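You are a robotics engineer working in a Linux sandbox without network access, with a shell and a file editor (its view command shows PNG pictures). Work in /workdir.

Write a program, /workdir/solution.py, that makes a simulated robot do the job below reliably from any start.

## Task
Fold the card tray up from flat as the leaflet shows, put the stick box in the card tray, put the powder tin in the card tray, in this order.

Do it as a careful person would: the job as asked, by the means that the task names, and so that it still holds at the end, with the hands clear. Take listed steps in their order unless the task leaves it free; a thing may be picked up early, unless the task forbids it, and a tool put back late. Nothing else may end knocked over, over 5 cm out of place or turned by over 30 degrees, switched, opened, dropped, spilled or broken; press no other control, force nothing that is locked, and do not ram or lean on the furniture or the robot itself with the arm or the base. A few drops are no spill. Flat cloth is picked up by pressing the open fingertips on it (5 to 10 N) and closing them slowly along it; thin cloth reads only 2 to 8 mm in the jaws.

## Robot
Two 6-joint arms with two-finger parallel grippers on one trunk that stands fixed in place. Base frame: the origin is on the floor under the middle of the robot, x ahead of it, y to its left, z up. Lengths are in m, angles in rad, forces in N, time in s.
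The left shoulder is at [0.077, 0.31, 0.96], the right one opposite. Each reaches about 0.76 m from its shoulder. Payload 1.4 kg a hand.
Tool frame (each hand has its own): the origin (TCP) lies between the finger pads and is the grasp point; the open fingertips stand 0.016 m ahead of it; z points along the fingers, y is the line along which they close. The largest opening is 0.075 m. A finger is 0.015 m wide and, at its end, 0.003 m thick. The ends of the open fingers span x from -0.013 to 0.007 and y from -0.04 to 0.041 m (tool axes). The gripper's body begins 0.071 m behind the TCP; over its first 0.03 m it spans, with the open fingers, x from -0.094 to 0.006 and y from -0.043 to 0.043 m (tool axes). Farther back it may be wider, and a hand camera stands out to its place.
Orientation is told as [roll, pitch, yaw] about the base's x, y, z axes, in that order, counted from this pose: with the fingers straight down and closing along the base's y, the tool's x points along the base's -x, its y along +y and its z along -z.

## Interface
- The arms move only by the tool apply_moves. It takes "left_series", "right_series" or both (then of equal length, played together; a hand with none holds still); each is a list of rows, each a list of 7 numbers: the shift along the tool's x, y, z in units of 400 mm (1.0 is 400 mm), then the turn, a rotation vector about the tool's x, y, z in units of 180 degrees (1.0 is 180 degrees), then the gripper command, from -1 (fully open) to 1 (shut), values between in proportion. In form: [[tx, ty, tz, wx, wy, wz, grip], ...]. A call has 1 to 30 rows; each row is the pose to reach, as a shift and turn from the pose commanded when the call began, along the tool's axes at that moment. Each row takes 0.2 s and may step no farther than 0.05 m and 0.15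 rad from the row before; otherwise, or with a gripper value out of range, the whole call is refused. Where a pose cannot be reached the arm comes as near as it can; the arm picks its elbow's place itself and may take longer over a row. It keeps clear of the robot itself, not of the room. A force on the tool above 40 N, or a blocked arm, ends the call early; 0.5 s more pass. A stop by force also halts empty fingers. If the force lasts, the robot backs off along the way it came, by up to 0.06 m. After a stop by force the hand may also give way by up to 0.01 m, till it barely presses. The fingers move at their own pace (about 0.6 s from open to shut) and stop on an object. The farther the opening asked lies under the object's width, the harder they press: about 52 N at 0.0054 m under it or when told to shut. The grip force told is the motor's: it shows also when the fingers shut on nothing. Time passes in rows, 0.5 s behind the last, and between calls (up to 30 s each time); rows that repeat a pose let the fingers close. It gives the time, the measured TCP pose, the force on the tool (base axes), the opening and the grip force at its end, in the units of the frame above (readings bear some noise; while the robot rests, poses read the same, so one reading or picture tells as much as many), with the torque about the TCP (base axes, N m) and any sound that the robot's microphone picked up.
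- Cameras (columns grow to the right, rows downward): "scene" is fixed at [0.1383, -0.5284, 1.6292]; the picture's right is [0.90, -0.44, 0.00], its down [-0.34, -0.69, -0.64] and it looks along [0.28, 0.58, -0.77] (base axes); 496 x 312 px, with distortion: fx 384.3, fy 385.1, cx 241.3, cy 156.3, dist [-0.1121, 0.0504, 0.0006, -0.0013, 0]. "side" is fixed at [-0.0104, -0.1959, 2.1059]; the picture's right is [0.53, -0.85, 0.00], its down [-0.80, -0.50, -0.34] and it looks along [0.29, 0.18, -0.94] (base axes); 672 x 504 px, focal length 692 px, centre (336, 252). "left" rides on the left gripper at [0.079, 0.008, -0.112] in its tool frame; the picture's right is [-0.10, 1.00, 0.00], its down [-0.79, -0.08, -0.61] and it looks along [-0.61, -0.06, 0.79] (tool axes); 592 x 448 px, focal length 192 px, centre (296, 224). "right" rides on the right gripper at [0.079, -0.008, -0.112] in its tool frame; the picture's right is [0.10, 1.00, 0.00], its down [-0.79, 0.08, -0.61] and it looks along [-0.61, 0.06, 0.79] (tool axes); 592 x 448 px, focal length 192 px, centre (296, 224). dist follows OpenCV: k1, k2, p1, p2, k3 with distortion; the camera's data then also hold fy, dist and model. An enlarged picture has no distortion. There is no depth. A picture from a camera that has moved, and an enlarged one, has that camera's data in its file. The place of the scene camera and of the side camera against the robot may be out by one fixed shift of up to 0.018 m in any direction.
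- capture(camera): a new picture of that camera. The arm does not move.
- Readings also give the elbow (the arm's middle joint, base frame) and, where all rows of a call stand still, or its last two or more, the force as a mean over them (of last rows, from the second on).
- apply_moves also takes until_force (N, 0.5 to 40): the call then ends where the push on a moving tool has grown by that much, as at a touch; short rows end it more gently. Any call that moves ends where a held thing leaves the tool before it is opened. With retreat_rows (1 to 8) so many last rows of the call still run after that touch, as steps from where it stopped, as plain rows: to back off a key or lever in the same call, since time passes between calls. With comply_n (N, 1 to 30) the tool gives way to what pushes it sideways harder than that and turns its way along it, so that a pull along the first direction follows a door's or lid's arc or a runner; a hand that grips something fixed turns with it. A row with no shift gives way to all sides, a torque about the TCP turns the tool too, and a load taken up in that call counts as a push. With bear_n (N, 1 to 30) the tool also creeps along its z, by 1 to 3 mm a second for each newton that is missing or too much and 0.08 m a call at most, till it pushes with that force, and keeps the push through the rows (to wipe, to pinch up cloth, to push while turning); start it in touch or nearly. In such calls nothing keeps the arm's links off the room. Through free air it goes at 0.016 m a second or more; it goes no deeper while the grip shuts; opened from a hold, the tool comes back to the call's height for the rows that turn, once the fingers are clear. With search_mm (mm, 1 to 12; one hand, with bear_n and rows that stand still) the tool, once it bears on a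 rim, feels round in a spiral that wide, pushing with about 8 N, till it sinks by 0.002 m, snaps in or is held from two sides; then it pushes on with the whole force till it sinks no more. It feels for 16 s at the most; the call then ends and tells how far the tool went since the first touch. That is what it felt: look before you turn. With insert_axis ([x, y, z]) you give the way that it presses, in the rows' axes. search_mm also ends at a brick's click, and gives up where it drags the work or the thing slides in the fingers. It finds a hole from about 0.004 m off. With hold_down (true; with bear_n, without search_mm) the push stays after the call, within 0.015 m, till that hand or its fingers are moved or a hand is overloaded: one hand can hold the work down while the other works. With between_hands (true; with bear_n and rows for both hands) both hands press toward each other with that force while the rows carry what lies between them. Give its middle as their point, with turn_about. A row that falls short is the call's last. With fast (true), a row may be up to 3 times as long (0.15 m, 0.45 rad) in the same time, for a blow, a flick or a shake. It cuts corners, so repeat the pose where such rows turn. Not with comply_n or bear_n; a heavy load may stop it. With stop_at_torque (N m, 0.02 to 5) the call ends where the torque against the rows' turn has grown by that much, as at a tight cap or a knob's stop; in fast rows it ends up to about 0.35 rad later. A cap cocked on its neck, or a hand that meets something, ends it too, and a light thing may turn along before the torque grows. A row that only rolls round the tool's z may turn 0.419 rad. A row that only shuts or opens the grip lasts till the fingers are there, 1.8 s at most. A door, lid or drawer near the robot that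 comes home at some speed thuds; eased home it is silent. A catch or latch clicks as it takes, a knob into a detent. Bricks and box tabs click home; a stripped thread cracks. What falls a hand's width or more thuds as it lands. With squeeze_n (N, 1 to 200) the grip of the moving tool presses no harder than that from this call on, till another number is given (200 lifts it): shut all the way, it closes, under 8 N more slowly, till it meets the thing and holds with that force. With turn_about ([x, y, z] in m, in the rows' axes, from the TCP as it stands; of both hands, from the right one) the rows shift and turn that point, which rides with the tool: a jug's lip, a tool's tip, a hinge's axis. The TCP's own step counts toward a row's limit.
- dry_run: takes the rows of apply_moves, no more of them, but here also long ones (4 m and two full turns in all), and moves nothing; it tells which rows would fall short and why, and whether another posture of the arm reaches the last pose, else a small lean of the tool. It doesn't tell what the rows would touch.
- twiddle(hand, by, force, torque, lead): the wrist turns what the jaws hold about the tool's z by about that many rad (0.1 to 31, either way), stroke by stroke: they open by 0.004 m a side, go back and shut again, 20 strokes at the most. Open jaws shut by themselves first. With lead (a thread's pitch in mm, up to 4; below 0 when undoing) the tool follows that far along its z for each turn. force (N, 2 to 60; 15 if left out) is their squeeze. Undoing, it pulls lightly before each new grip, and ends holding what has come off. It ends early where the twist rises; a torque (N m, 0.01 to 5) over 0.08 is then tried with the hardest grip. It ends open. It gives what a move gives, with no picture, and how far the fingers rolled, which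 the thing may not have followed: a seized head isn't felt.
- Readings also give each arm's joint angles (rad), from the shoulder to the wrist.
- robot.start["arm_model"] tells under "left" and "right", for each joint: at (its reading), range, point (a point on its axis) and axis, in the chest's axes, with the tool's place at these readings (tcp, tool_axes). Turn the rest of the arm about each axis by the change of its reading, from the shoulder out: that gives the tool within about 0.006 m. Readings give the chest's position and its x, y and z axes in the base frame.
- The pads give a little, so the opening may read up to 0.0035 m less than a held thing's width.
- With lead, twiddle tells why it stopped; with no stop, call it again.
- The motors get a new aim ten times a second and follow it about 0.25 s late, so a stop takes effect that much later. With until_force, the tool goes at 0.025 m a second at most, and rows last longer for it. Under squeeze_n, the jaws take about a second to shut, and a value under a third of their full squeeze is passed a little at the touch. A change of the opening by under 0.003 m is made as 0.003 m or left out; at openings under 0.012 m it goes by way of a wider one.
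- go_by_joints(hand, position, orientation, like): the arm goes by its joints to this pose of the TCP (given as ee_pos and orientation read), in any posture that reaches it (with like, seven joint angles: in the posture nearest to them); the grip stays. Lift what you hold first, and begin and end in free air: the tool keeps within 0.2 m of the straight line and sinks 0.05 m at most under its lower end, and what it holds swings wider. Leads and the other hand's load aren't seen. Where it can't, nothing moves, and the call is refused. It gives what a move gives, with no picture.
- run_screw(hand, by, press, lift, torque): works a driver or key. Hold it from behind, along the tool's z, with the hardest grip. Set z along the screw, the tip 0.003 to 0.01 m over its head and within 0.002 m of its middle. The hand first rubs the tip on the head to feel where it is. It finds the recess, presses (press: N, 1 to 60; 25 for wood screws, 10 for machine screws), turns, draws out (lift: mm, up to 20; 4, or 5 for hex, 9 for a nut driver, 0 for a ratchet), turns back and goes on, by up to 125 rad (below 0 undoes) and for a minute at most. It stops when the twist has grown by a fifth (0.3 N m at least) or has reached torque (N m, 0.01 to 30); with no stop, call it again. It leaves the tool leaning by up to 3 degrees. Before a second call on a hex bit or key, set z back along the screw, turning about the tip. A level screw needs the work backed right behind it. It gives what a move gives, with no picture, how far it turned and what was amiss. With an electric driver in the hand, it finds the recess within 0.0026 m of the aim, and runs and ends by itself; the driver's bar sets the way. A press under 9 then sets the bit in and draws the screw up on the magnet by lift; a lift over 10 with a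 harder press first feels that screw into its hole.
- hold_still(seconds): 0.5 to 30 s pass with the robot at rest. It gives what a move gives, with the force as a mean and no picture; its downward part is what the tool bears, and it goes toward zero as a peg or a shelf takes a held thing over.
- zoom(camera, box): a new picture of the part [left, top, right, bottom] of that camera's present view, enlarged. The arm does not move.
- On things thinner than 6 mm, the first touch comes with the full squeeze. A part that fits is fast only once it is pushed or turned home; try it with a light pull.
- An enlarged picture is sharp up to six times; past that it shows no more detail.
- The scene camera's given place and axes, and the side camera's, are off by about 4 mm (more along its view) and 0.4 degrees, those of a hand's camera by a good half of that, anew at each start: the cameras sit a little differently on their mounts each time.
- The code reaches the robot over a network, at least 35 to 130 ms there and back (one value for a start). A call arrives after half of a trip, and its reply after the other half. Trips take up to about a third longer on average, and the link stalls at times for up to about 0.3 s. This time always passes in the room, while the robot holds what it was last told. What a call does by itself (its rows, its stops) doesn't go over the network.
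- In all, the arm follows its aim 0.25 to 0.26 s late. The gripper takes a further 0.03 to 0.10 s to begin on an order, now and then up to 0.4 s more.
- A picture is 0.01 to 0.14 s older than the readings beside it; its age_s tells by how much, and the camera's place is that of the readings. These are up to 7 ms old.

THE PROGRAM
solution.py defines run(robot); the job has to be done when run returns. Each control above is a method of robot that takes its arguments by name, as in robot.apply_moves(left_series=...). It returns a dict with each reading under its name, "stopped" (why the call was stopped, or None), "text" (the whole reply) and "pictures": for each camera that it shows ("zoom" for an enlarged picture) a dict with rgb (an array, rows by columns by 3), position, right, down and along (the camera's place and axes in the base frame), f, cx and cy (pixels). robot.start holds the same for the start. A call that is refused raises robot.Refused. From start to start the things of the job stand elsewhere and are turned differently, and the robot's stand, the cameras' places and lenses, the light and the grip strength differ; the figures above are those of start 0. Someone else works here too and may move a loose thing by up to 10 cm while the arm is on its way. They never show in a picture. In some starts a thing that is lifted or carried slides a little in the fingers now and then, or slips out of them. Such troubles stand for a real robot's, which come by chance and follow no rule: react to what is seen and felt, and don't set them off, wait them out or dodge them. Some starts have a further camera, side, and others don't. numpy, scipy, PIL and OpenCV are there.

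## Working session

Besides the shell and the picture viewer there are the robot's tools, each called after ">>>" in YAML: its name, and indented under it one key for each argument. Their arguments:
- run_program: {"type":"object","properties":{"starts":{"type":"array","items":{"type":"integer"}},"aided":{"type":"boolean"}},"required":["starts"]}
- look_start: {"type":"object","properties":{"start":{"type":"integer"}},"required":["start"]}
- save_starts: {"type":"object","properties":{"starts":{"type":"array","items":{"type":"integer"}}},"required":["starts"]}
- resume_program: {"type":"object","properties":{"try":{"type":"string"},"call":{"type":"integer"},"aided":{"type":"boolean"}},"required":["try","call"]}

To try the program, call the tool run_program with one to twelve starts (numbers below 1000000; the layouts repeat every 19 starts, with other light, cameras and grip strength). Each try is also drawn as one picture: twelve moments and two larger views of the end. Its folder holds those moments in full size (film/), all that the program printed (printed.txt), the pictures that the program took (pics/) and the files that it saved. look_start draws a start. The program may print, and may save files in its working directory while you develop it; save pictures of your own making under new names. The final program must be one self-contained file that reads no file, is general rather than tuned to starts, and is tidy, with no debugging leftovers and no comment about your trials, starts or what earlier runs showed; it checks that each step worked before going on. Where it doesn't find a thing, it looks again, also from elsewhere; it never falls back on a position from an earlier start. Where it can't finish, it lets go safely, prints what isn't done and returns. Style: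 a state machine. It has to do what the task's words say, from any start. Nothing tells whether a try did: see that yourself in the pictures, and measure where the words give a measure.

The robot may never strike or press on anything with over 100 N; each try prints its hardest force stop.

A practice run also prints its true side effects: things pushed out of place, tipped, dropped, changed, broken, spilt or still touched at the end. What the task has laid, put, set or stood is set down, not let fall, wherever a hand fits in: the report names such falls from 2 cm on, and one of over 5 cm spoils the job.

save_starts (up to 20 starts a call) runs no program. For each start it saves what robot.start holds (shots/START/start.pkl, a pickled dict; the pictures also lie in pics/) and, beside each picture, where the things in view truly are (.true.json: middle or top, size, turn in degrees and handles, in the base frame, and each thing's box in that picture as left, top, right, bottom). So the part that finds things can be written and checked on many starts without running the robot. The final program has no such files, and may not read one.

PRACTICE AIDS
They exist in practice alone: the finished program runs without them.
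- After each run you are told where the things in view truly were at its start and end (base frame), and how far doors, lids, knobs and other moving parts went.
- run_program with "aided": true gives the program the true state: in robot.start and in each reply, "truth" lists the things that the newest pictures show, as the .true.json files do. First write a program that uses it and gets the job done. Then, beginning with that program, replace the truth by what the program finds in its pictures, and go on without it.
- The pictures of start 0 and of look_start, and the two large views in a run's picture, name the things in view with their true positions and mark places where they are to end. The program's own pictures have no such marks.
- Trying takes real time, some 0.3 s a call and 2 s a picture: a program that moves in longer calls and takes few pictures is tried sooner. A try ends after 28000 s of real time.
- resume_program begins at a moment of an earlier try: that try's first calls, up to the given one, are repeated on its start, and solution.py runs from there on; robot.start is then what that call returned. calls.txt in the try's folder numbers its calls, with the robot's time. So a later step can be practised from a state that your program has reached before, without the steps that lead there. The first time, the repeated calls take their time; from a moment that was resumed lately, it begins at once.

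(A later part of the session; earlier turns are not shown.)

View /tmp/m_side_0.png

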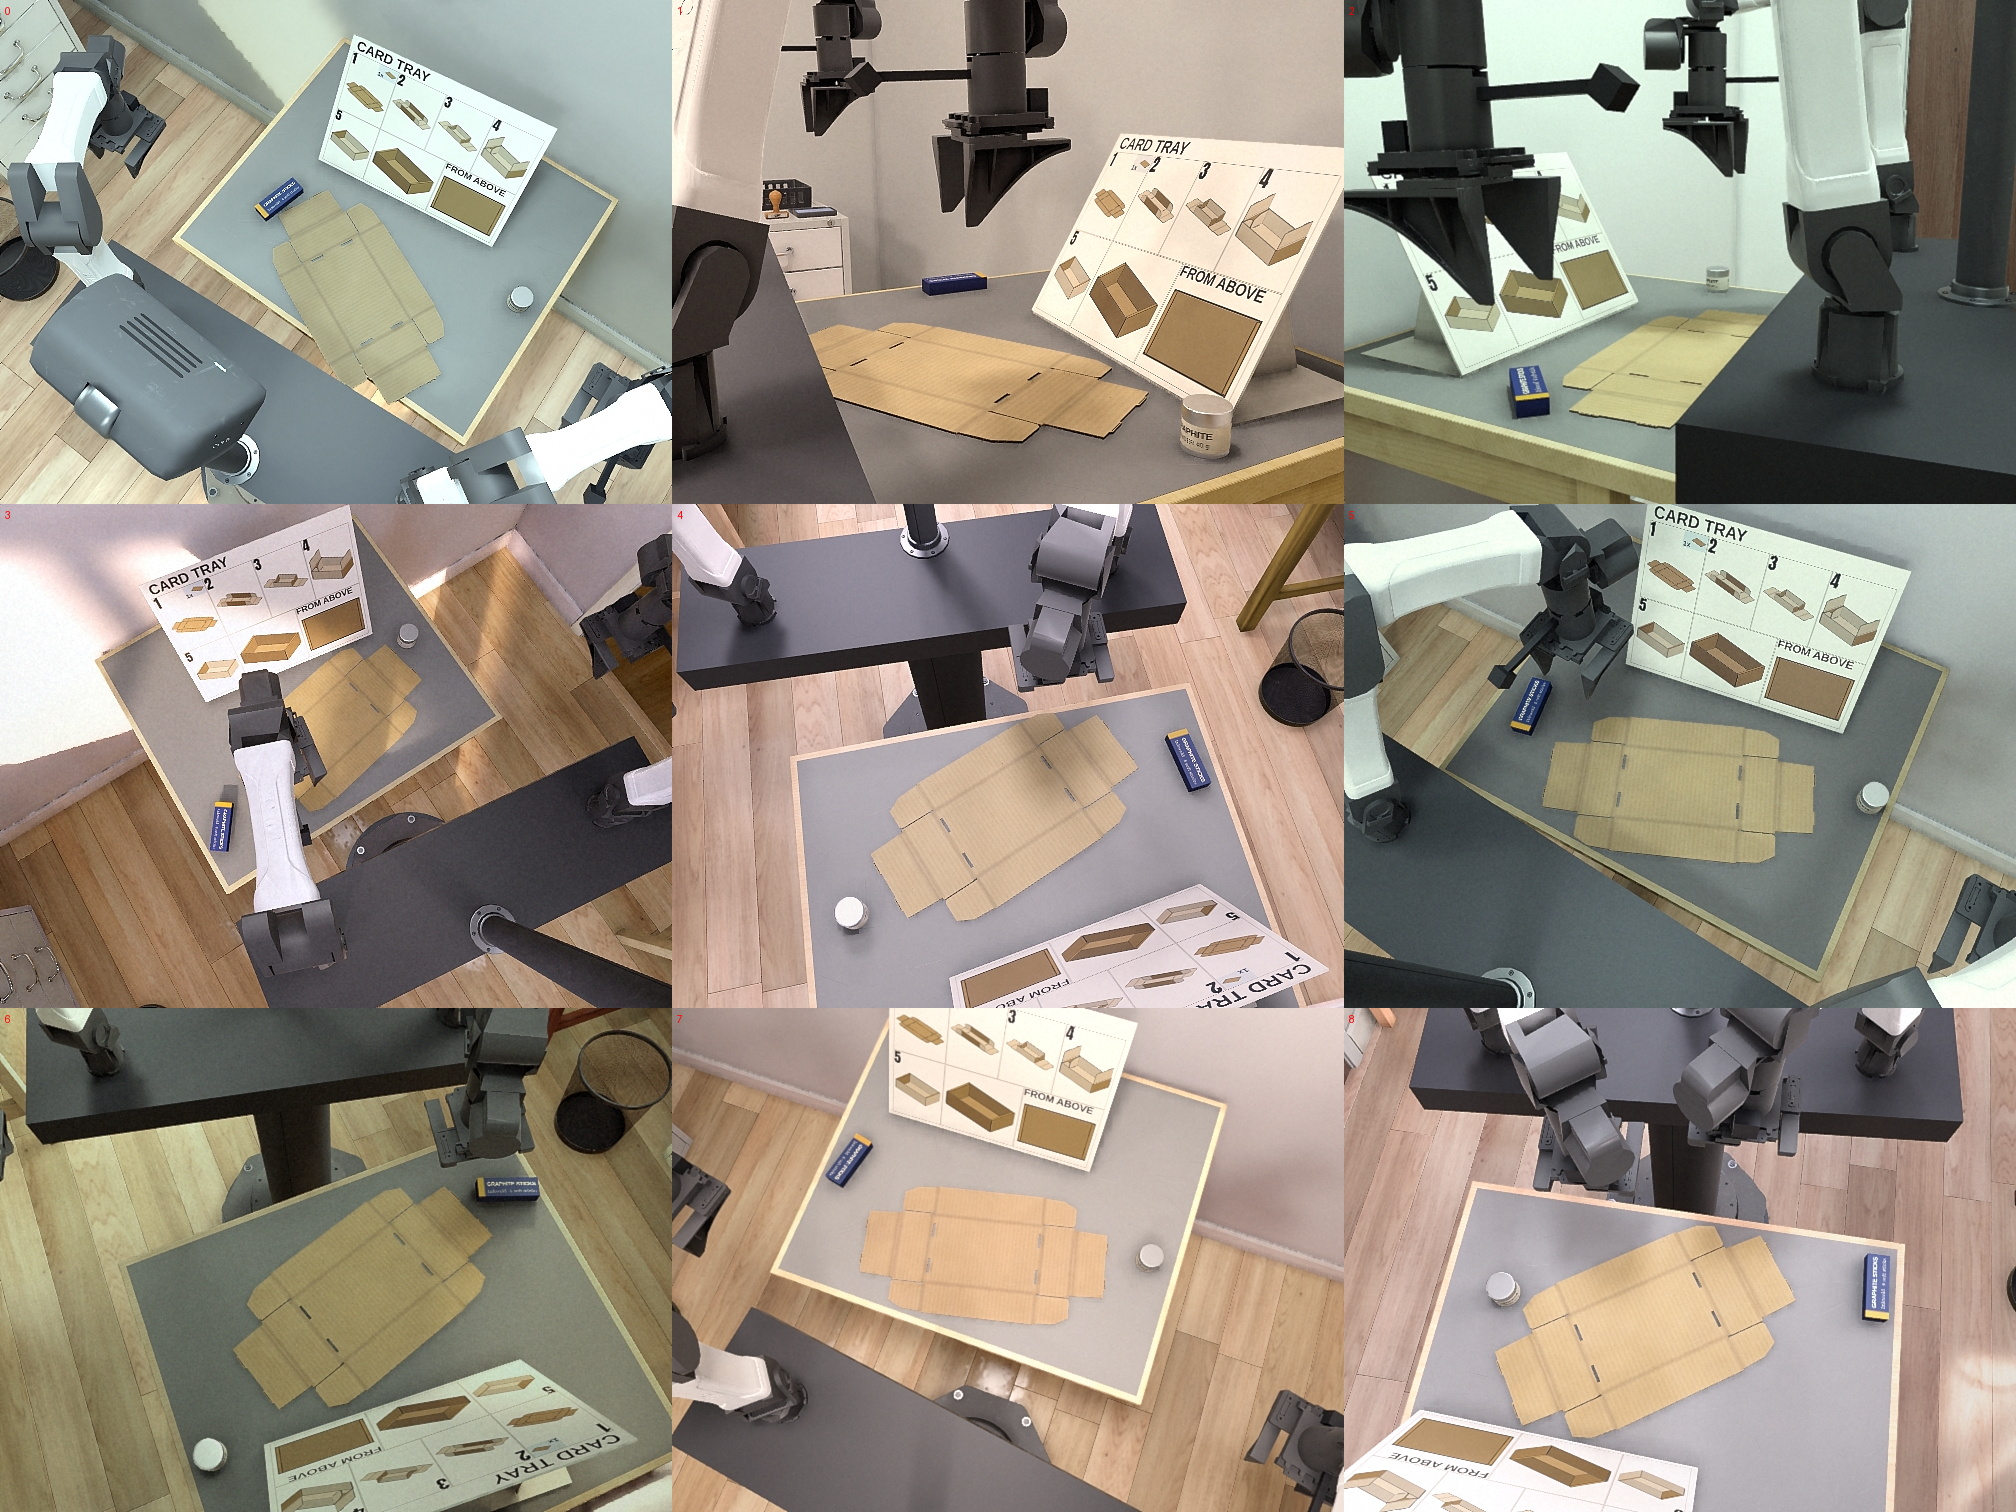

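View /tmp/m_side_9.png

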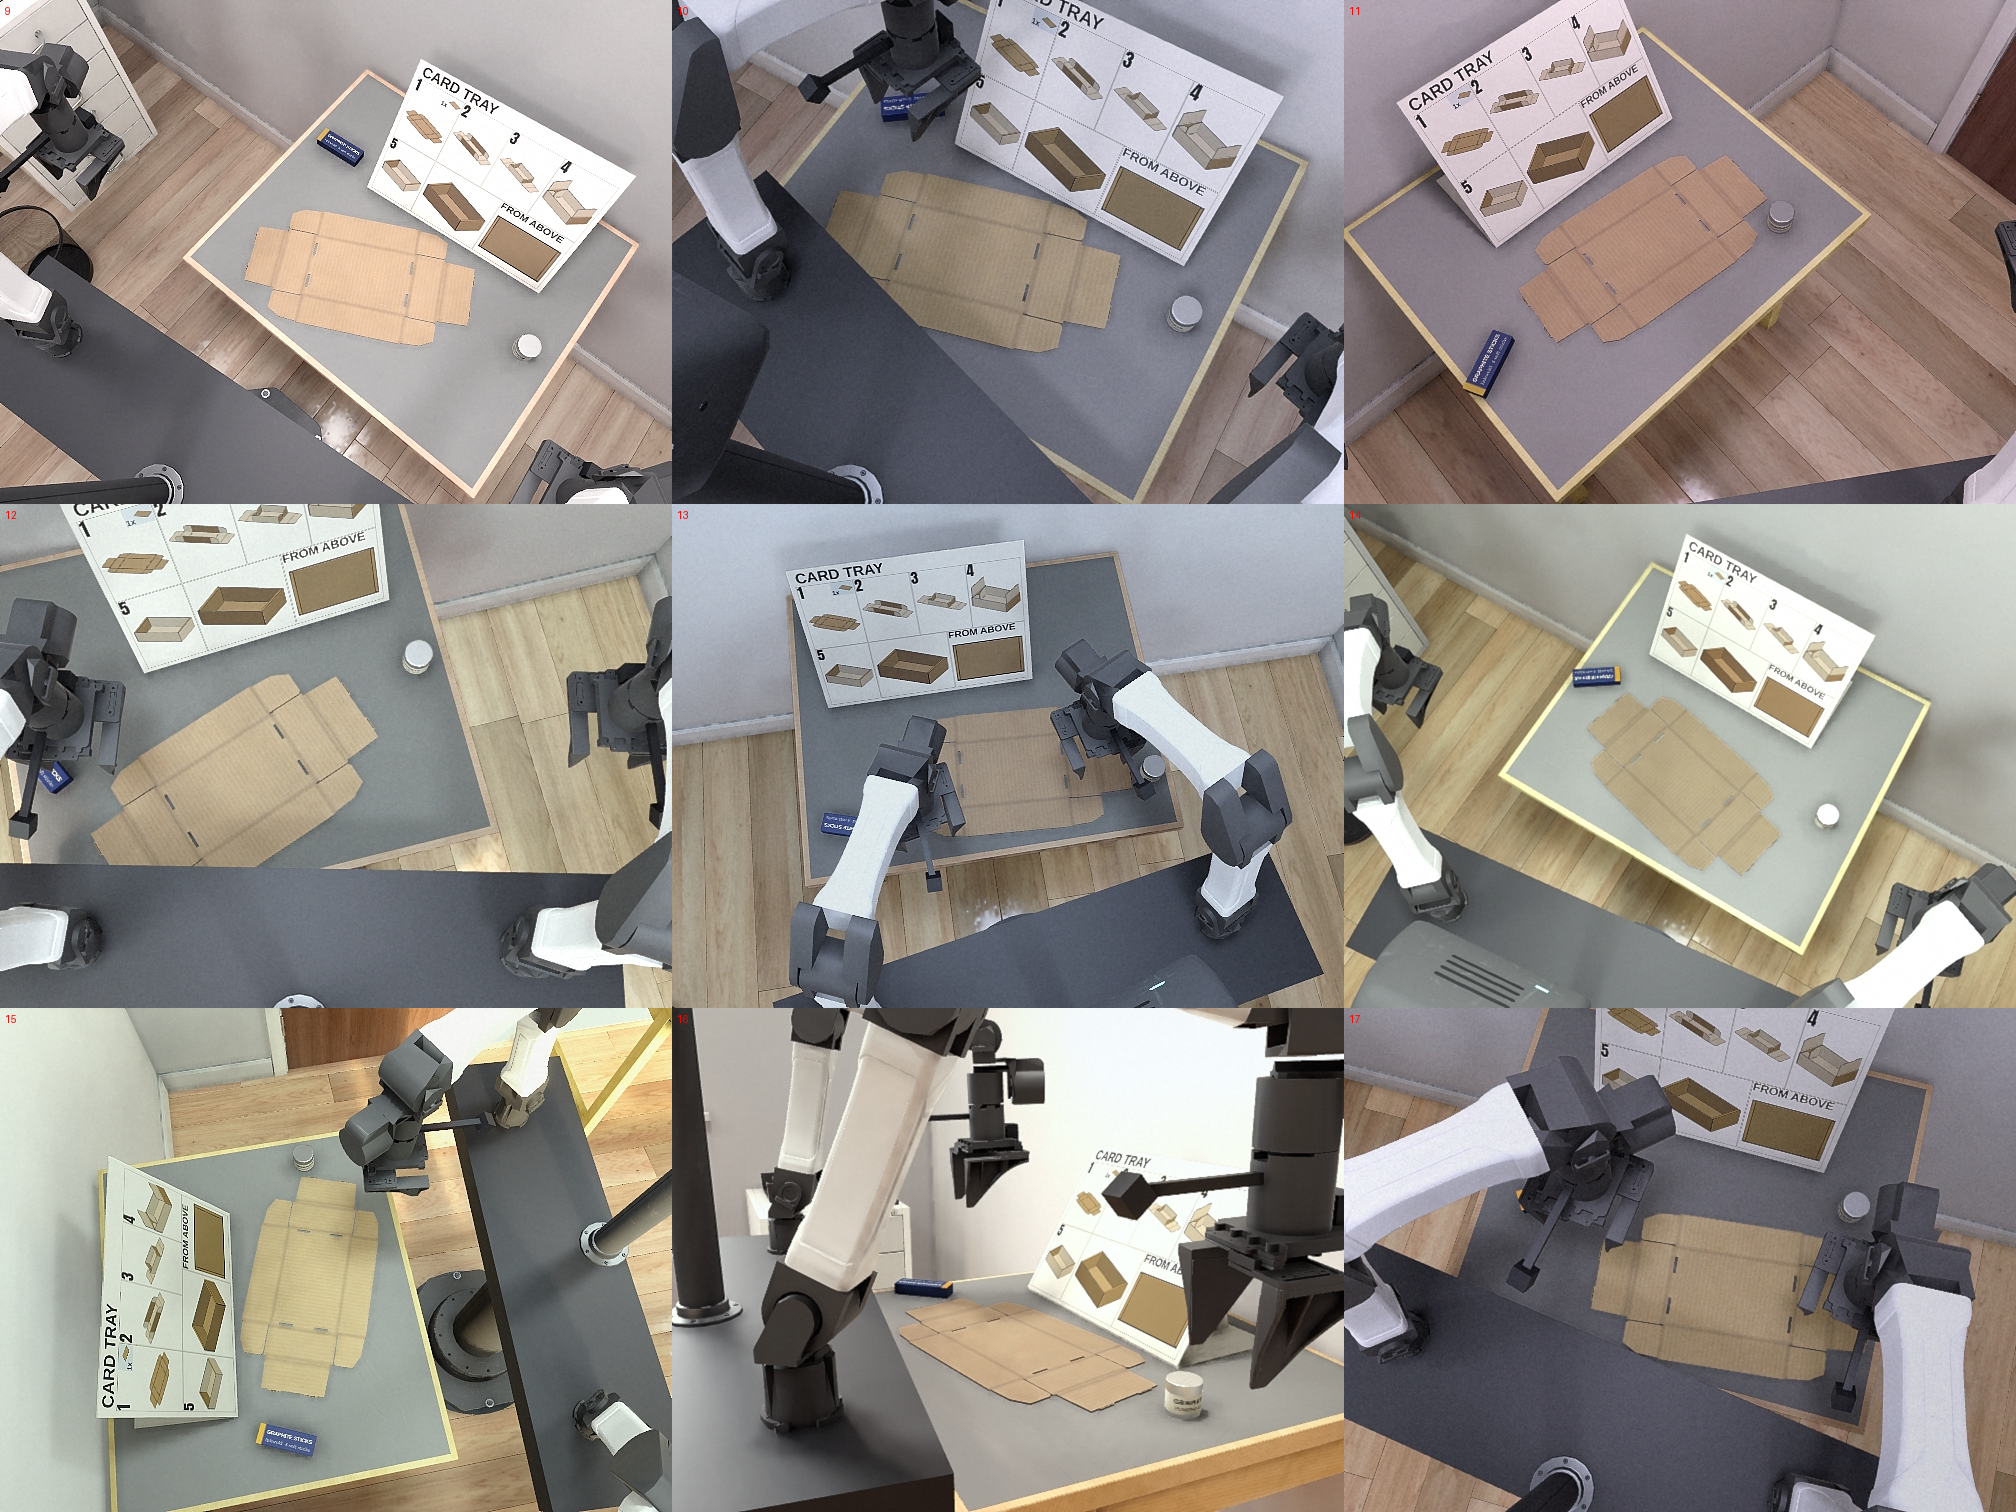

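View /tmp/m_scene_0.png

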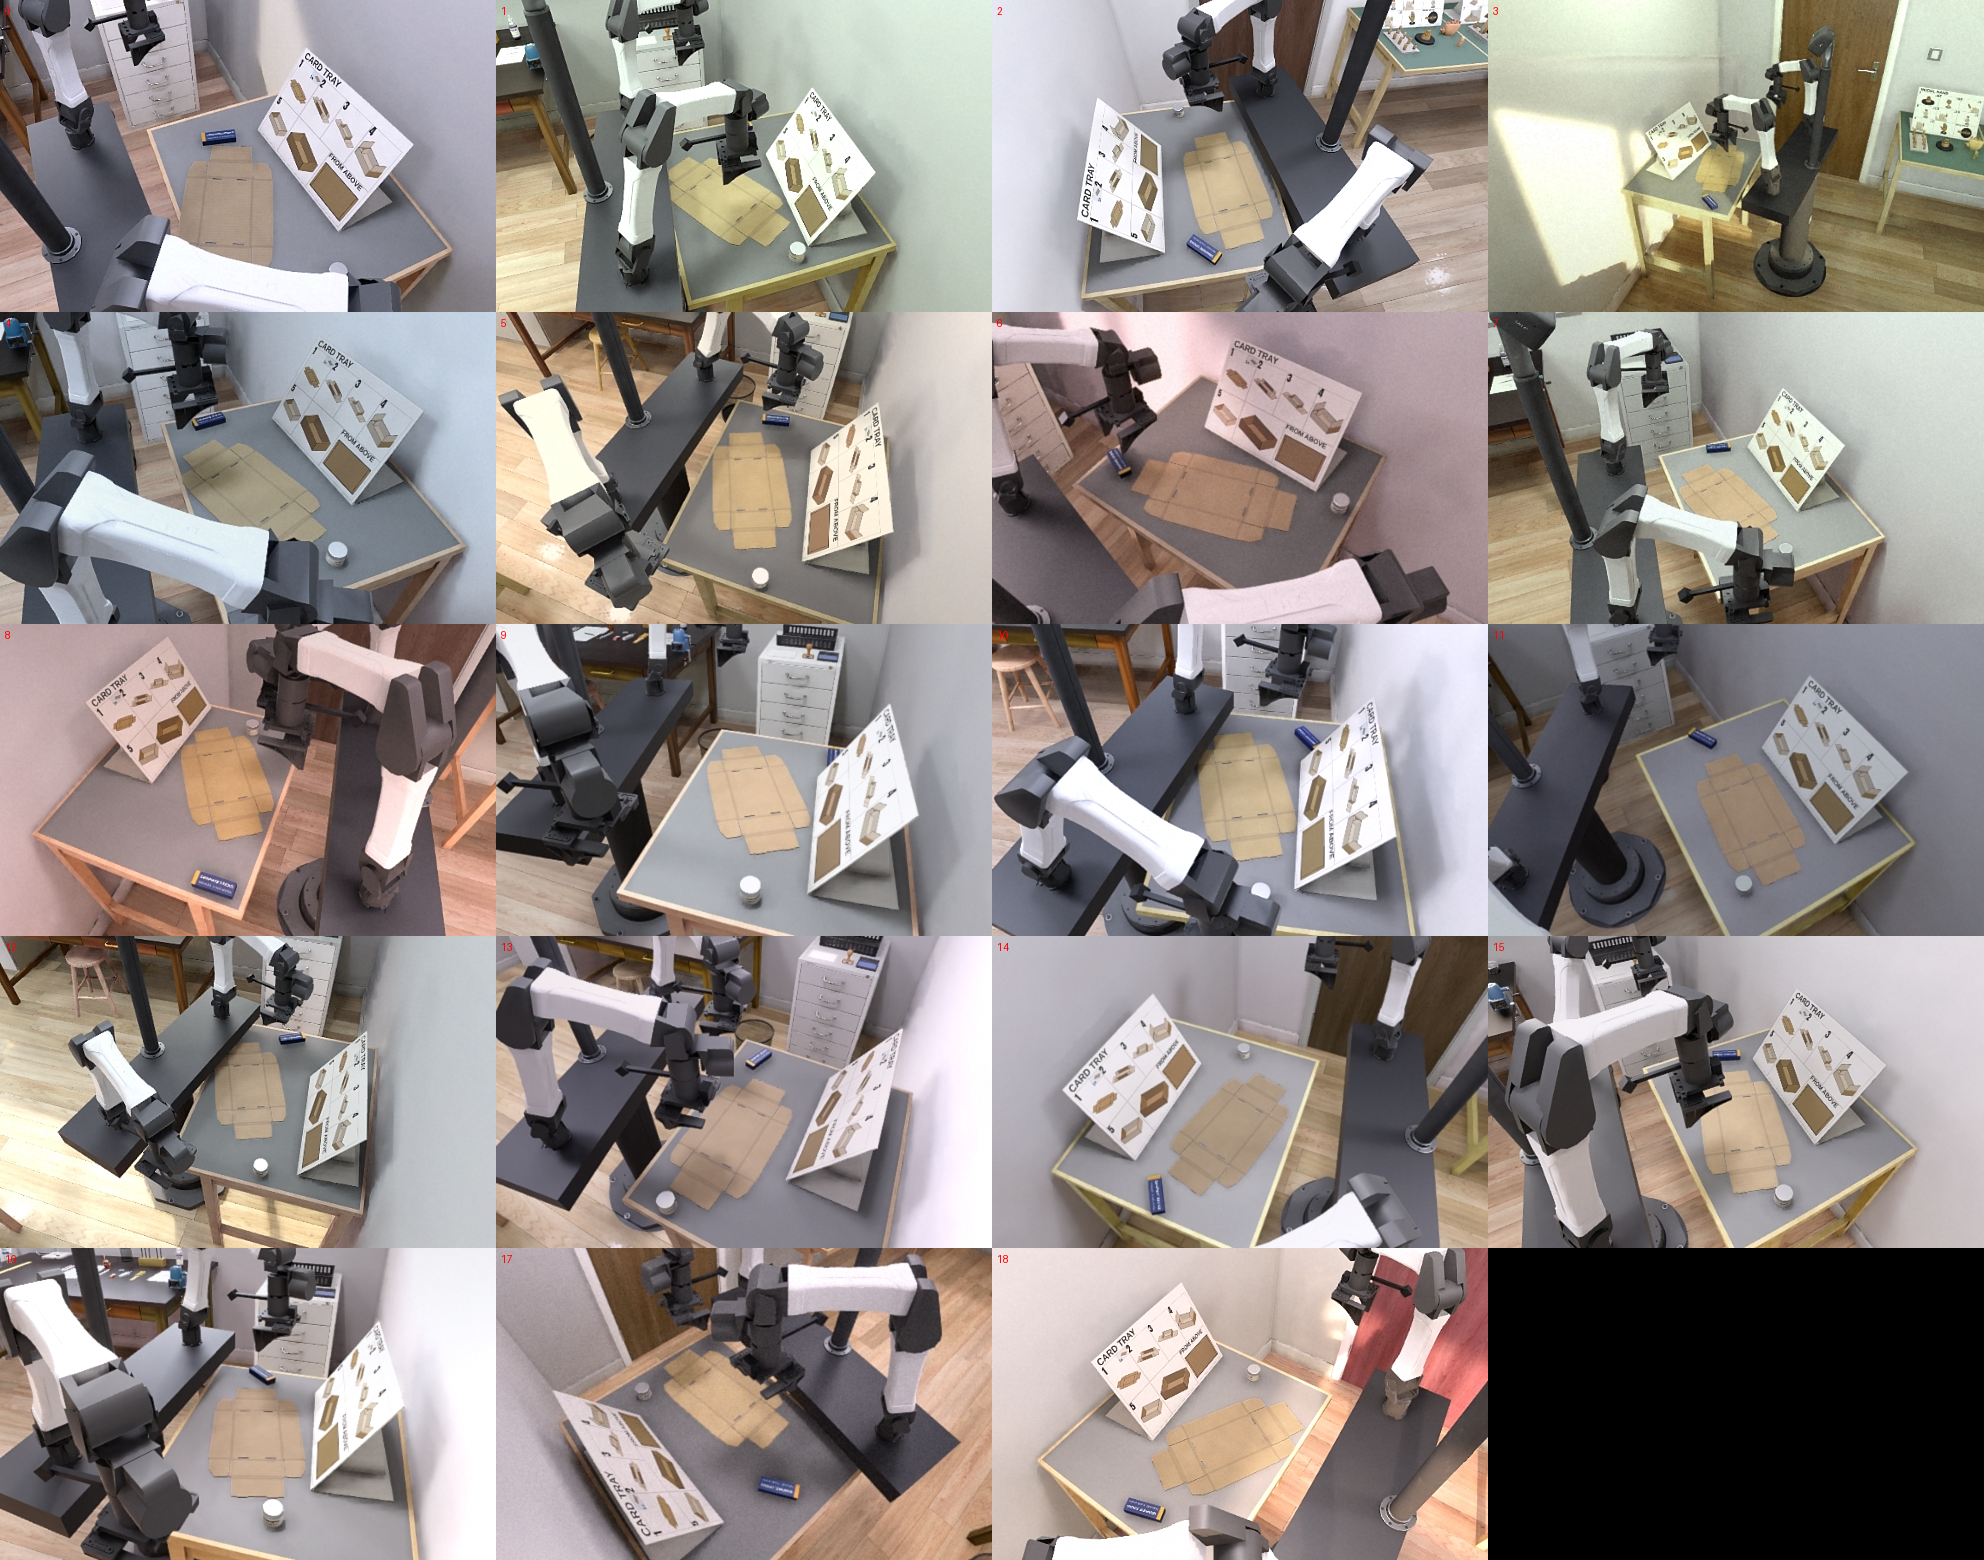

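```bash
cd /workdir; cat > solution.py <<'E'
def run(robot):
    r=robot.zoom(camera='side',box=[350,120,672,400]); print(r['text'])
    r=robot.zoom(camera='side',box=[240,90,420,240])
    r=robot.zoom(camera='side',box=[280,340,500,460])
    r=robot.zoom(camera='side',box=[440,150,672,290])
    r=robot.zoom(camera='left',box=[130,150,470,400])
    r=robot.dry_run(left_series=[[0,0,0.5,0,0,0,0],[-2,0,0.5,0,0,0,0]]); print(r)
    print([a for a in dir(robot) if not a.startswith('_')])
E
```

```text
(no output)
```

>>> run_program:
  starts: [1]
  aided: true

```text
start 1: the program ran to its end; ended at 1 s after 6 calls; force stops 0; side effects: none; picture: runs/002_start1/film.png
truly, at the start (base frame, m): card tray middle [0.328, 0.004, 0.75], turned -53.0 degrees; stick box middle [0.454, 0.35, 0.76], turned -176.0 degrees; card tray inside top [0.331, 0.007, 0.752], turned -53.0 degrees; powder tin middle [0.493, -0.265, 0.771], turned -172.0 degrees; card tray right front ear middle [0.332, -0.16, 0.75], turned to 0.0 degrees (shut 90.0, open 0.0); card tray front wall middle [0.251, -0.053, 0.75], turned to 0.0 degrees (shut 90.0, open 0.0); card tray right outer wall middle [0.41, -0.106, 0.75], turned to 0.0 degrees (shut 90.0, open 0.0); card tray right wall top middle [0.429, -0.132, 0.75], turned to 0.0 degrees (shut 90.0, open 0.0); card tray right inner wall middle [0.448, -0.158, 0.75], turned to 0.0 degrees (shut 90.0, open 0.0); card tray right back ear middle [0.484, -0.048, 0.75], turned to 0.0 degrees (shut 90.0, open 0.0); card tray back wall middle [0.405, 0.061, 0.75], turned to 0.0 degrees (shut 90.0, open 0.0); card tray left front ear middle [0.172, 0.056, 0.75], turned to 0.0 degrees (shut 90.0, open 0.0); card tray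 left outer wall middle [0.246, 0.115, 0.75], turned to 0.0 degrees (shut 90.0, open 0.0); card tray left wall top middle [0.227, 0.141, 0.75], turned to 0.0 degrees (shut 90.0, open 0.0); leaflet middle [0.624, -0.028, 0.881], turned -88.0 degrees; card tray left back ear middle [0.323, 0.169, 0.75], turned to 0.0 degrees (shut 90.0, open 0.0)
truly, at the end (base frame, m): card tray middle [0.328, 0.004, 0.75], turned -53.0 degrees; stick box middle [0.454, 0.35, 0.76], turned -176.0 degrees; card tray inside top [0.331, 0.007, 0.752], turned -53.0 degrees; powder tin middle [0.493, -0.265, 0.771], turned -172.0 degrees; card tray right front ear middle [0.332, -0.16, 0.75], turned to 0.0 degrees (shut 90.0, open 0.0); card tray front wall middle [0.251, -0.053, 0.75], turned to 0.0 degrees (shut 90.0, open 0.0); card tray right outer wall middle [0.41, -0.106, 0.75], turned to 0.0 degrees (shut 90.0, open 0.0); card tray right wall top middle [0.429, -0.132, 0.75], turned to 0.0 degrees (shut 90.0, open 0.0); card tray right inner wall middle [0.448, -0.158, 0.75], turned to 0.0 degrees (shut 90.0, open 0.0); card tray right back ear middle [0.484, -0.048, 0.75], turned to 0.0 degrees (shut 90.0, open 0.0); card tray back wall middle [0.405, 0.061, 0.75], turned to 0.0 degrees (shut 90.0, open 0.0); card tray left front ear middle [0.172, 0.056, 0.75], turned to 0.0 degrees (shut 90.0, open 0.0); card tray left outer wall middle [0.246, 0.115, 0.75], turned to 0.0 degrees (shut 90.0, open 0.0); card tray left wall top middle [0.227, 0.141, 0.75], turned to 0.0 degrees (shut 90.0, open 0.0); leaflet middle [0.624, -0.028, 0.881], turned -88.0 degrees; card tray left back ear middle [0.323, 0.169, 0.75], turned to 0.0 degrees (shut 90.0, open 0.0)
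truly, parts that move: card tray right front ear turns from 90 (shut) to 0 (open) degrees: 0 at the start, 0 to 0 on the way, 0 at the end; card tray front wall turns from 90 (shut) to 0 (open) degrees: 0 at the start, 0 to 0 on the way, 0 at the end; card tray right outer wall turns from 90 (shut) to 0 (open) degrees: 0 at the start, 0 to 0 on the way, 0 at the end; card tray right wall top turns from 90 (shut) to 0 (open) degrees: 0 at the start, 0 to 0 on the way, 0 at the end; card tray right inner wall turns from 90 (shut) to 0 (open) degrees: 0 at the start, 0 to 0 on the way, 0 at the end; card tray right back ear turns from 90 (shut) to 0 (open) degrees: 0 at the start, 0 to 0 on the way, 0 at the end; card tray back wall turns from 90 (shut) to 0 (open) degrees: 0 at the start, 0 to 0 on the way, 0 at the end; card tray left front ear turns from 90 (shut) to 0 (open) degrees: 0 at the start, 0 to 0 on the way, 0 at the end
 tin', 'centre': [0.493, -0.265, 0.771], 'size': [0.044, 0.044, 0.044], 'yaw': -172.0, 'tilt': 0, 'foot_top_z': [0.749, 0.793]}, {'name': 'card tray right front ear', 'centre': [0.332, -0.16, 0.75], 'handles': [[0.35, -0.177, 0.75]], 'moves': 'turns', 'axis': [-0.8, -0.6, 0.0], 'pivot': [0.313, -0.137, 0.75], 'now': 0.0, 'shut_open': [90.0, 0.0]}, {'name': 'card tray front wall', 'centre': [0.251, -0.053, 0.75], 'moves': 'turns', 'axis': [-0.6, 0.8, 0.0], 'pivot': [0.274, -0.035, 0.75], 'now': 0.0, 'shut_open': [90.0, 0.0]}, {'name': 'card tray right outer wall', 'centre': [0.41, -0.106, 0.75], 'moves': 'turns', 'axis': [-0.8, -0.6, 0.0], 'pivot': [0.392, -0.083, 0.75], 'now': 0.0, 'shut_open': [90.0, 0.0]}, {'name': 'card tray right wall top', 'centre': [0.429, -0.132, 0.75], 'moves': 'turns', 'axis': [-0.8, -0.6, 0.0], 'pivot': [0.427, -0.129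, 0.75], 'now': 0.0, 'shut_open': [90.0, 0.0]}, {'name': 'card tray right inner wall', 'centre': [0.448, -0.158, 0.75], 'handles': [[0.46, -0.174, 0.75]], 'moves': 'turns', 'axis': [-0.8, -0.6, 0.0], 'pivot': [0.431, -0.135, 0.75], 'now': 0.0, 'shut_open': [90.0, 0.0]}, {'name': 'card tray right back ear', 'centre': [0.484, -0.048, 0.75], 'handles': [[0.495, -0.07, 0.75]], 'moves': 'turns', 'axis': [-0.8, -0.6, 0.0], 'pivot': [0.467, -0.023, 0.75], 'now': 0.0, 'shut_open': [90.0, 0.0]}, {'name': 'card tray back wall', 'centre': [0.405, 0.061, 0.75], 'moves': 'turns', 'axis': [0.6, -0.8, 0.0], 'pivot': [0.381, 0.044, 0.75], 'now': 0.0, 'shut_open': [90.0, 0.0]}, {'name': 'card tray left front ear', 'centre': [0.172, 0.056, 0.75], 'handles': [[0.16, 0.079, 0.75]], 'moves': 'turns', 'axis': [0.8, 0.6, 0.0], 'pivot': [0.188, 0.031, 0.75], 'now': 0.0, 'shut_open': [90.0, 0.0]}, {'name': 'card tray left outer wall', 'centre': [0.246, 0.115, 0.75], 'moves': 'turns', 'axis': [0.8, 0.6, 0.0], 'pivot': [0.263, 0.091, 0.75], 'now': 0.0, 'shut_open': [90.0, 0.0]}, {'name': 'card tray left wall top', 'centre': [0.227, 0.141, 0.75], 'moves': 'turns', 'axis': [0.8, 0.6, 0.0], 'pivot': [0.229, 0.138, 0.75], 'now': 0.0, 'shut_open': [90.0, 0.0]}, {'name': 'leaflet', 'centre': [0.624, -0.028, 0.881], 'size': [0.42, 0.193, 0.265], 'yaw': -88.0, 'tilt': 0, 'foot_top_z': [0.749, 1.014]}, {'name': 'card tray left back ear', 'centre': [0.323, 0.169, 0.75], 'handles': [[0.305, 0.186, 0.75]], 'moves': 'turns', 'axis': [0.8, 0.6, 0.0], 'pivot': [0.343, 0.146, 0.75], 'now': 0.0, 'shut_open': [90.0, 0.0]}], 'pictures': {}}
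['Refused', 'start']
```

```bash
cd /workdir; ls -R runs | head -50; cat runs/002_start1/calls.txt; grep -o "'text': '[^']*'" runs/002_start1/printed.txt | head; head -c 1000 runs/002_start1/printed.txt
```

```text
runs:
002_start1

runs/002_start1:
calls.txt
film
film.png
pics
printed.txt
solution.py

runs/002_start1/film:
00_0s.png
01_0s.png
02_0s.png
03_0s.png
04_0s.png
05_0s.png
06_1s.png
07_1s.png
08_1s.png
09_1s.png
10_1s.png
11_1s.png

runs/002_start1/pics:
000_left.json
000_left.png
000_right.json
000_right.png
000_scene.json
000_scene.png
000_side.json
000_side.png
001_zoom.json
001_zoom.png
002_zoom.json
002_zoom.png
003_zoom.json
003_zoom.png
004_zoom.json
004_zoom.png
005_zoom.json
005_zoom.png
1 0.1 s zoom
2 0.2 s zoom
3 0.3 s zoom
4 0.4 s zoom
5 0.5 s zoom
6 0.6 s dry_run
'text': 'left hand would fall short: row 2 (row 2: joint 4 at its end (1 is at the shoulder); short by 0.544 m and 0.0 rad; no clear posture reaches the last pose from here)'
1.80 times; it has an f, cx and cy of its own
{'stopped': None, 'text': 'left hand would fall short: row 2 (row 2: joint 4 at its end (1 is at the shoulder); short by 0.544 m and 0.0 rad; no clear posture reaches the last pose from here)', 'left hand would fall short': 'row 2 (row 2: joint 4 at its end (1 is at the shoulder); short by 0.544 m and 0.0 rad; no clear posture reaches the last pose from here)', 'truth': [{'name': 'card tray', 'centre': [0.328, 0.004, 0.75], 'size': [0.216, 0.133, 0.003], 'yaw': -53.0, 'tilt': 0, 'foot_top_z': [0.749, 0.752]}, {'name': 'stick box', 'centre': [0.454, 0.35, 0.76], 'size': [0.105, 0.036, 0.022], 'yaw': -176.0, 'tilt': 0, 'foot_top_z': [0.749, 0.771]}, {'name': 'card tray inside', 'top': [0.331, 0.007, 0.752], 'size': [0.172, 0.106], 'yaw': -53.0}, {'name': 'powder tin', 'centre':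 [0.493, -0.265, 0.771], 'size': [0.044, 0.044, 0.044], 'yaw': -172.0, 'tilt': 0, 'foot_top_z': [0.749, 0.793]}, {'name': 'card tray right front ear', 'centre': [0.332,
```

```bash
cd /workdir; mkdir -p tools; cat > tools/mont.py <<'E'
import sys
from PIL import Image, ImageDraw
out=sys.argv[1]; cols=int(sys.argv[2]); scale=float(sys.argv[3]); fs=sys.argv[4:]
ims=[]
for f in fs:
    im=Image.open(f).convert('RGB')
    if scale>10: s=scale/im.size[0]
    else: s=scale
    im=im.resize((int(im.size[0]*s),int(im.size[1]*s)),Image.LANCZOS)
    ImageDraw.Draw(im).text((4,4),f.split('/')[-1],fill=(255,0,0)); ims.append(im)
w=max(i.size[0] for i in ims);h=max(i.size[1] for i in ims)
M=Image.new('RGB',(w*cols,h*((len(ims)+cols-1)//cols)))
for i,im in enumerate(ims): M.paste(im,((i%cols)*w,(i//cols)*h))
M.save(out)
E
python3 tools/mont.py /tmp/m.png 2 800 runs/002_start1/pics/00[1-4]_zoom.png; pip list 2>/dev/null; which gcc cc g++ clang
```

```text
which: no gcc in (/usr/local/sbin:/usr/local/bin:/usr/sbin:/usr/bin:/sbin:/bin)
which: no cc in (/usr/local/sbin:/usr/local/bin:/usr/sbin:/usr/bin:/sbin:/bin)
which: no g++ in (/usr/local/sbin:/usr/local/bin:/usr/sbin:/usr/bin:/sbin:/bin)
which: no clang in (/usr/local/sbin:/usr/local/bin:/usr/sbin:/usr/bin:/sbin:/bin)
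```

View /tmp/m.png

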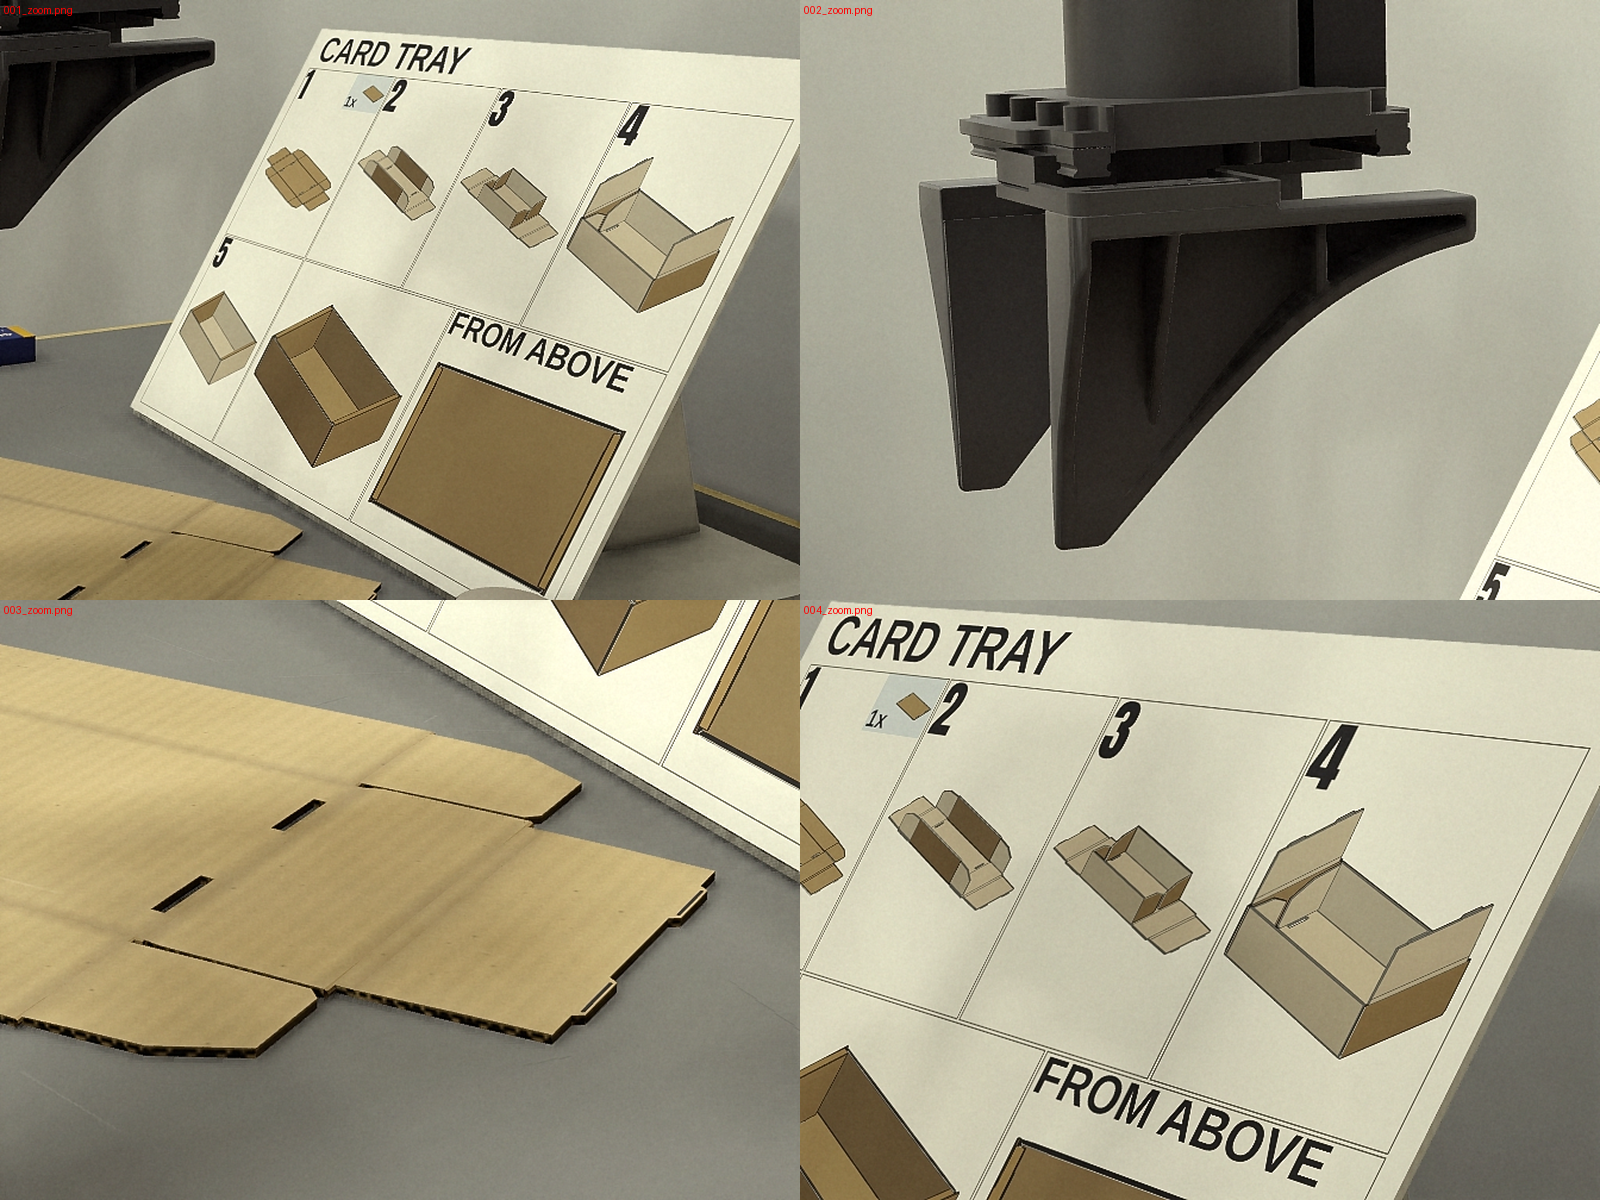

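```bash
cd /workdir; mkdir -p dev; cat > dev/lib0.py <<'E'
import math, pickle, os, time
import numpy as np
import cv2
from scipy.spatial.transform import Rotation as Rot

DOWN = np.diag([-1.0, 1.0, -1.0])
def rz(a): return Rot.from_rotvec([0,0,a]).as_matrix()
def rv(v): return Rot.from_rotvec(v).as_matrix()
def logr(R): return Rot.from_matrix(R).as_rotvec()
def from_rpy(o): return Rot.from_euler('xyz', o).as_matrix() @ DOWN
def to_rpy(R): return Rot.from_matrix(R @ DOWN).as_euler('xyz')
rad=math.radians
np.set_printoptions(precision=4,suppress=True,linewidth=160)
A=np.array
class Rig:
    def __init__(s, robot, state=None):
        s.r=robot; s.last=robot.start; s.log=[]; s.n=0
        s.cmd={}
        for h in ('left','right'):
            s.cmd[h]=(A(s.last[h+'_ee_pos']),from_rpy(s.last[h+'_orientation']),-1.0) if state is None else None
        if state is not None:
            L=pickle.load(open(f'/workdir/runs/{state[0]}/log.pkl','rb'))
            e=[e for e in L if e['n']<=state[1]][-1]
            s.cmd=dict(e['cmd']); s.n=state[1]
    def call(s,name,tag='',**kw):
        s.n+=1
        r=getattr(s.r,name)(**kw)
        if 'left_ee_pos' in r: s.last=r
        s.log.append(dict(n=s.n,name=name,tag=tag,r=r,cmd=dict(s.cmd)))
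        return r
    def save(s): pickle.dump(s.log,open('log.pkl','wb'))
    def pose(s,h): return A(s.last[h+'_ee_pos']),from_rpy(s.last[h+'_orientation'])
    def path(s,h,way,step,turn=0.13):
        p,R,g=s.cmd[h]; out=[]
        for w in way:
            p1=p if w[0] is None else A(w[0],float); R1=R if w[1] is None else w[1]; g1=g if w[2] is None else w[2]
            d=logr(R.T@R1); n=max(1,int(math.ceil(max(np.linalg.norm(p1-p)/step,np.linalg.norm(d)/turn))))
            for i in range(1,n+1): out.append((p+(p1-p)*i/n,R@rv(d*i/n),g1))
            p,R,g=p1,R1,g1
        return out
    def move(s,left=None,right=None,step=0.04,tag='',**kw):
        P={h:s.path(h,w,step) for h,w in (('left',left),('right',right)) if w}
        n=max(len(v) for v in P.values())
        for v in P.values(): v+= [v[-1]]*(n-len(v))
        for k in range(0,n,30):
            a={}
            for h,v in P.items():
                p,R,g=s.cmd[h]
                a[h+'_series']=[[*map(float,R.T@(q-p)/0.4),*map(float,logr(R.T@Q)/math.pi),float(gg)] for q,Q,gg in v[k:k+30]]
                s.cmd[h]=v[k:k+30][-1]
            r=s.call('apply_moves',tag,**a,**kw)
            if r['stopped']: print('STOP',s.n,r['stopped']); break
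        return r
    def show(s,h,tag=''):
        p,R=s.pose(h); c=s.cmd[h]
        print(s.n,tag,h[0],'p',p,'err mm',np.round((p-c[0])*1000,1),'deg',np.round(np.degrees(logr(R@c[1].T)),1),'F',s.last[h+'_force'],'w',s.last[h+'_grip_width'])
    def cap(s,cam,tag=''): return s.call('capture',tag,camera=cam)
    def zoom(s,cam,box,tag=''): return s.call('zoom',tag,camera=cam,box=[int(b) for b in box])
def truth(r): return {t['name']:t for t in r.get('truth',[])}
def angles(r):
    T=truth(r); o=[]
    for n in sorted(T):
        if 'now' in T[n]: o.append(''.join(w[0] for w in n.split()[2:])+'=%.0f'%T[n]['now'])
    t=T.get('card tray')
    return ' '.join(o)+(' | %s yaw %s tilt %s'%(t['centre'],t['yaw'],t['tilt']) if t else '')
E
cat > dev/e1.py <<'E'
def run(robot):
    print(os.getcwd(), os.path.exists('/workdir/dev'))
    g=Rig(robot)
    g.zoom('side',[185,190,485,430])
    g.zoom('side',[190,290,350,425])
    g.zoom('side',[320,195,480,330])
    first=True
    for h,sg in (('left',1),('right',-1)):
        home=g.cmd[h]
        for (x,y,z,yaw,pitch) in [(0.36,0.2,0.98,0,0),(0.36,0.2,0.95,-60,0),(0.36,0.2,0.85,-66,0),(0.42,0.1,0.85,0,0),(0.42,0.1,0.80,-45,0),(0.32,0.1,0.80,-90,0),(0.36,0.2,0.80,-66,-25),(0.45,0.05,0.82,-20,-25)]:
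            if h=='right': y=-y+0.05; x+=0.03
            R=rz(rad(yaw*sg))@rv([0,rad(pitch),0])@DOWN
            r=g.move(**{h:[((x,y,z),R,1 if z<0.9 else -1)]})
            if first: print(r['text'],list(r.keys()),list(r['pictures'])); first=False
            g.show(h)
            r=g.cap(h)
            g.show(h)
        g.move(**{h:[((x,y,0.98),None,None),home]})
    print(r['text'][:300],list(r.keys()))
    g.save()
E
cat dev/lib0.py dev/e1.py > solution.py
```

```text
(no output)
```

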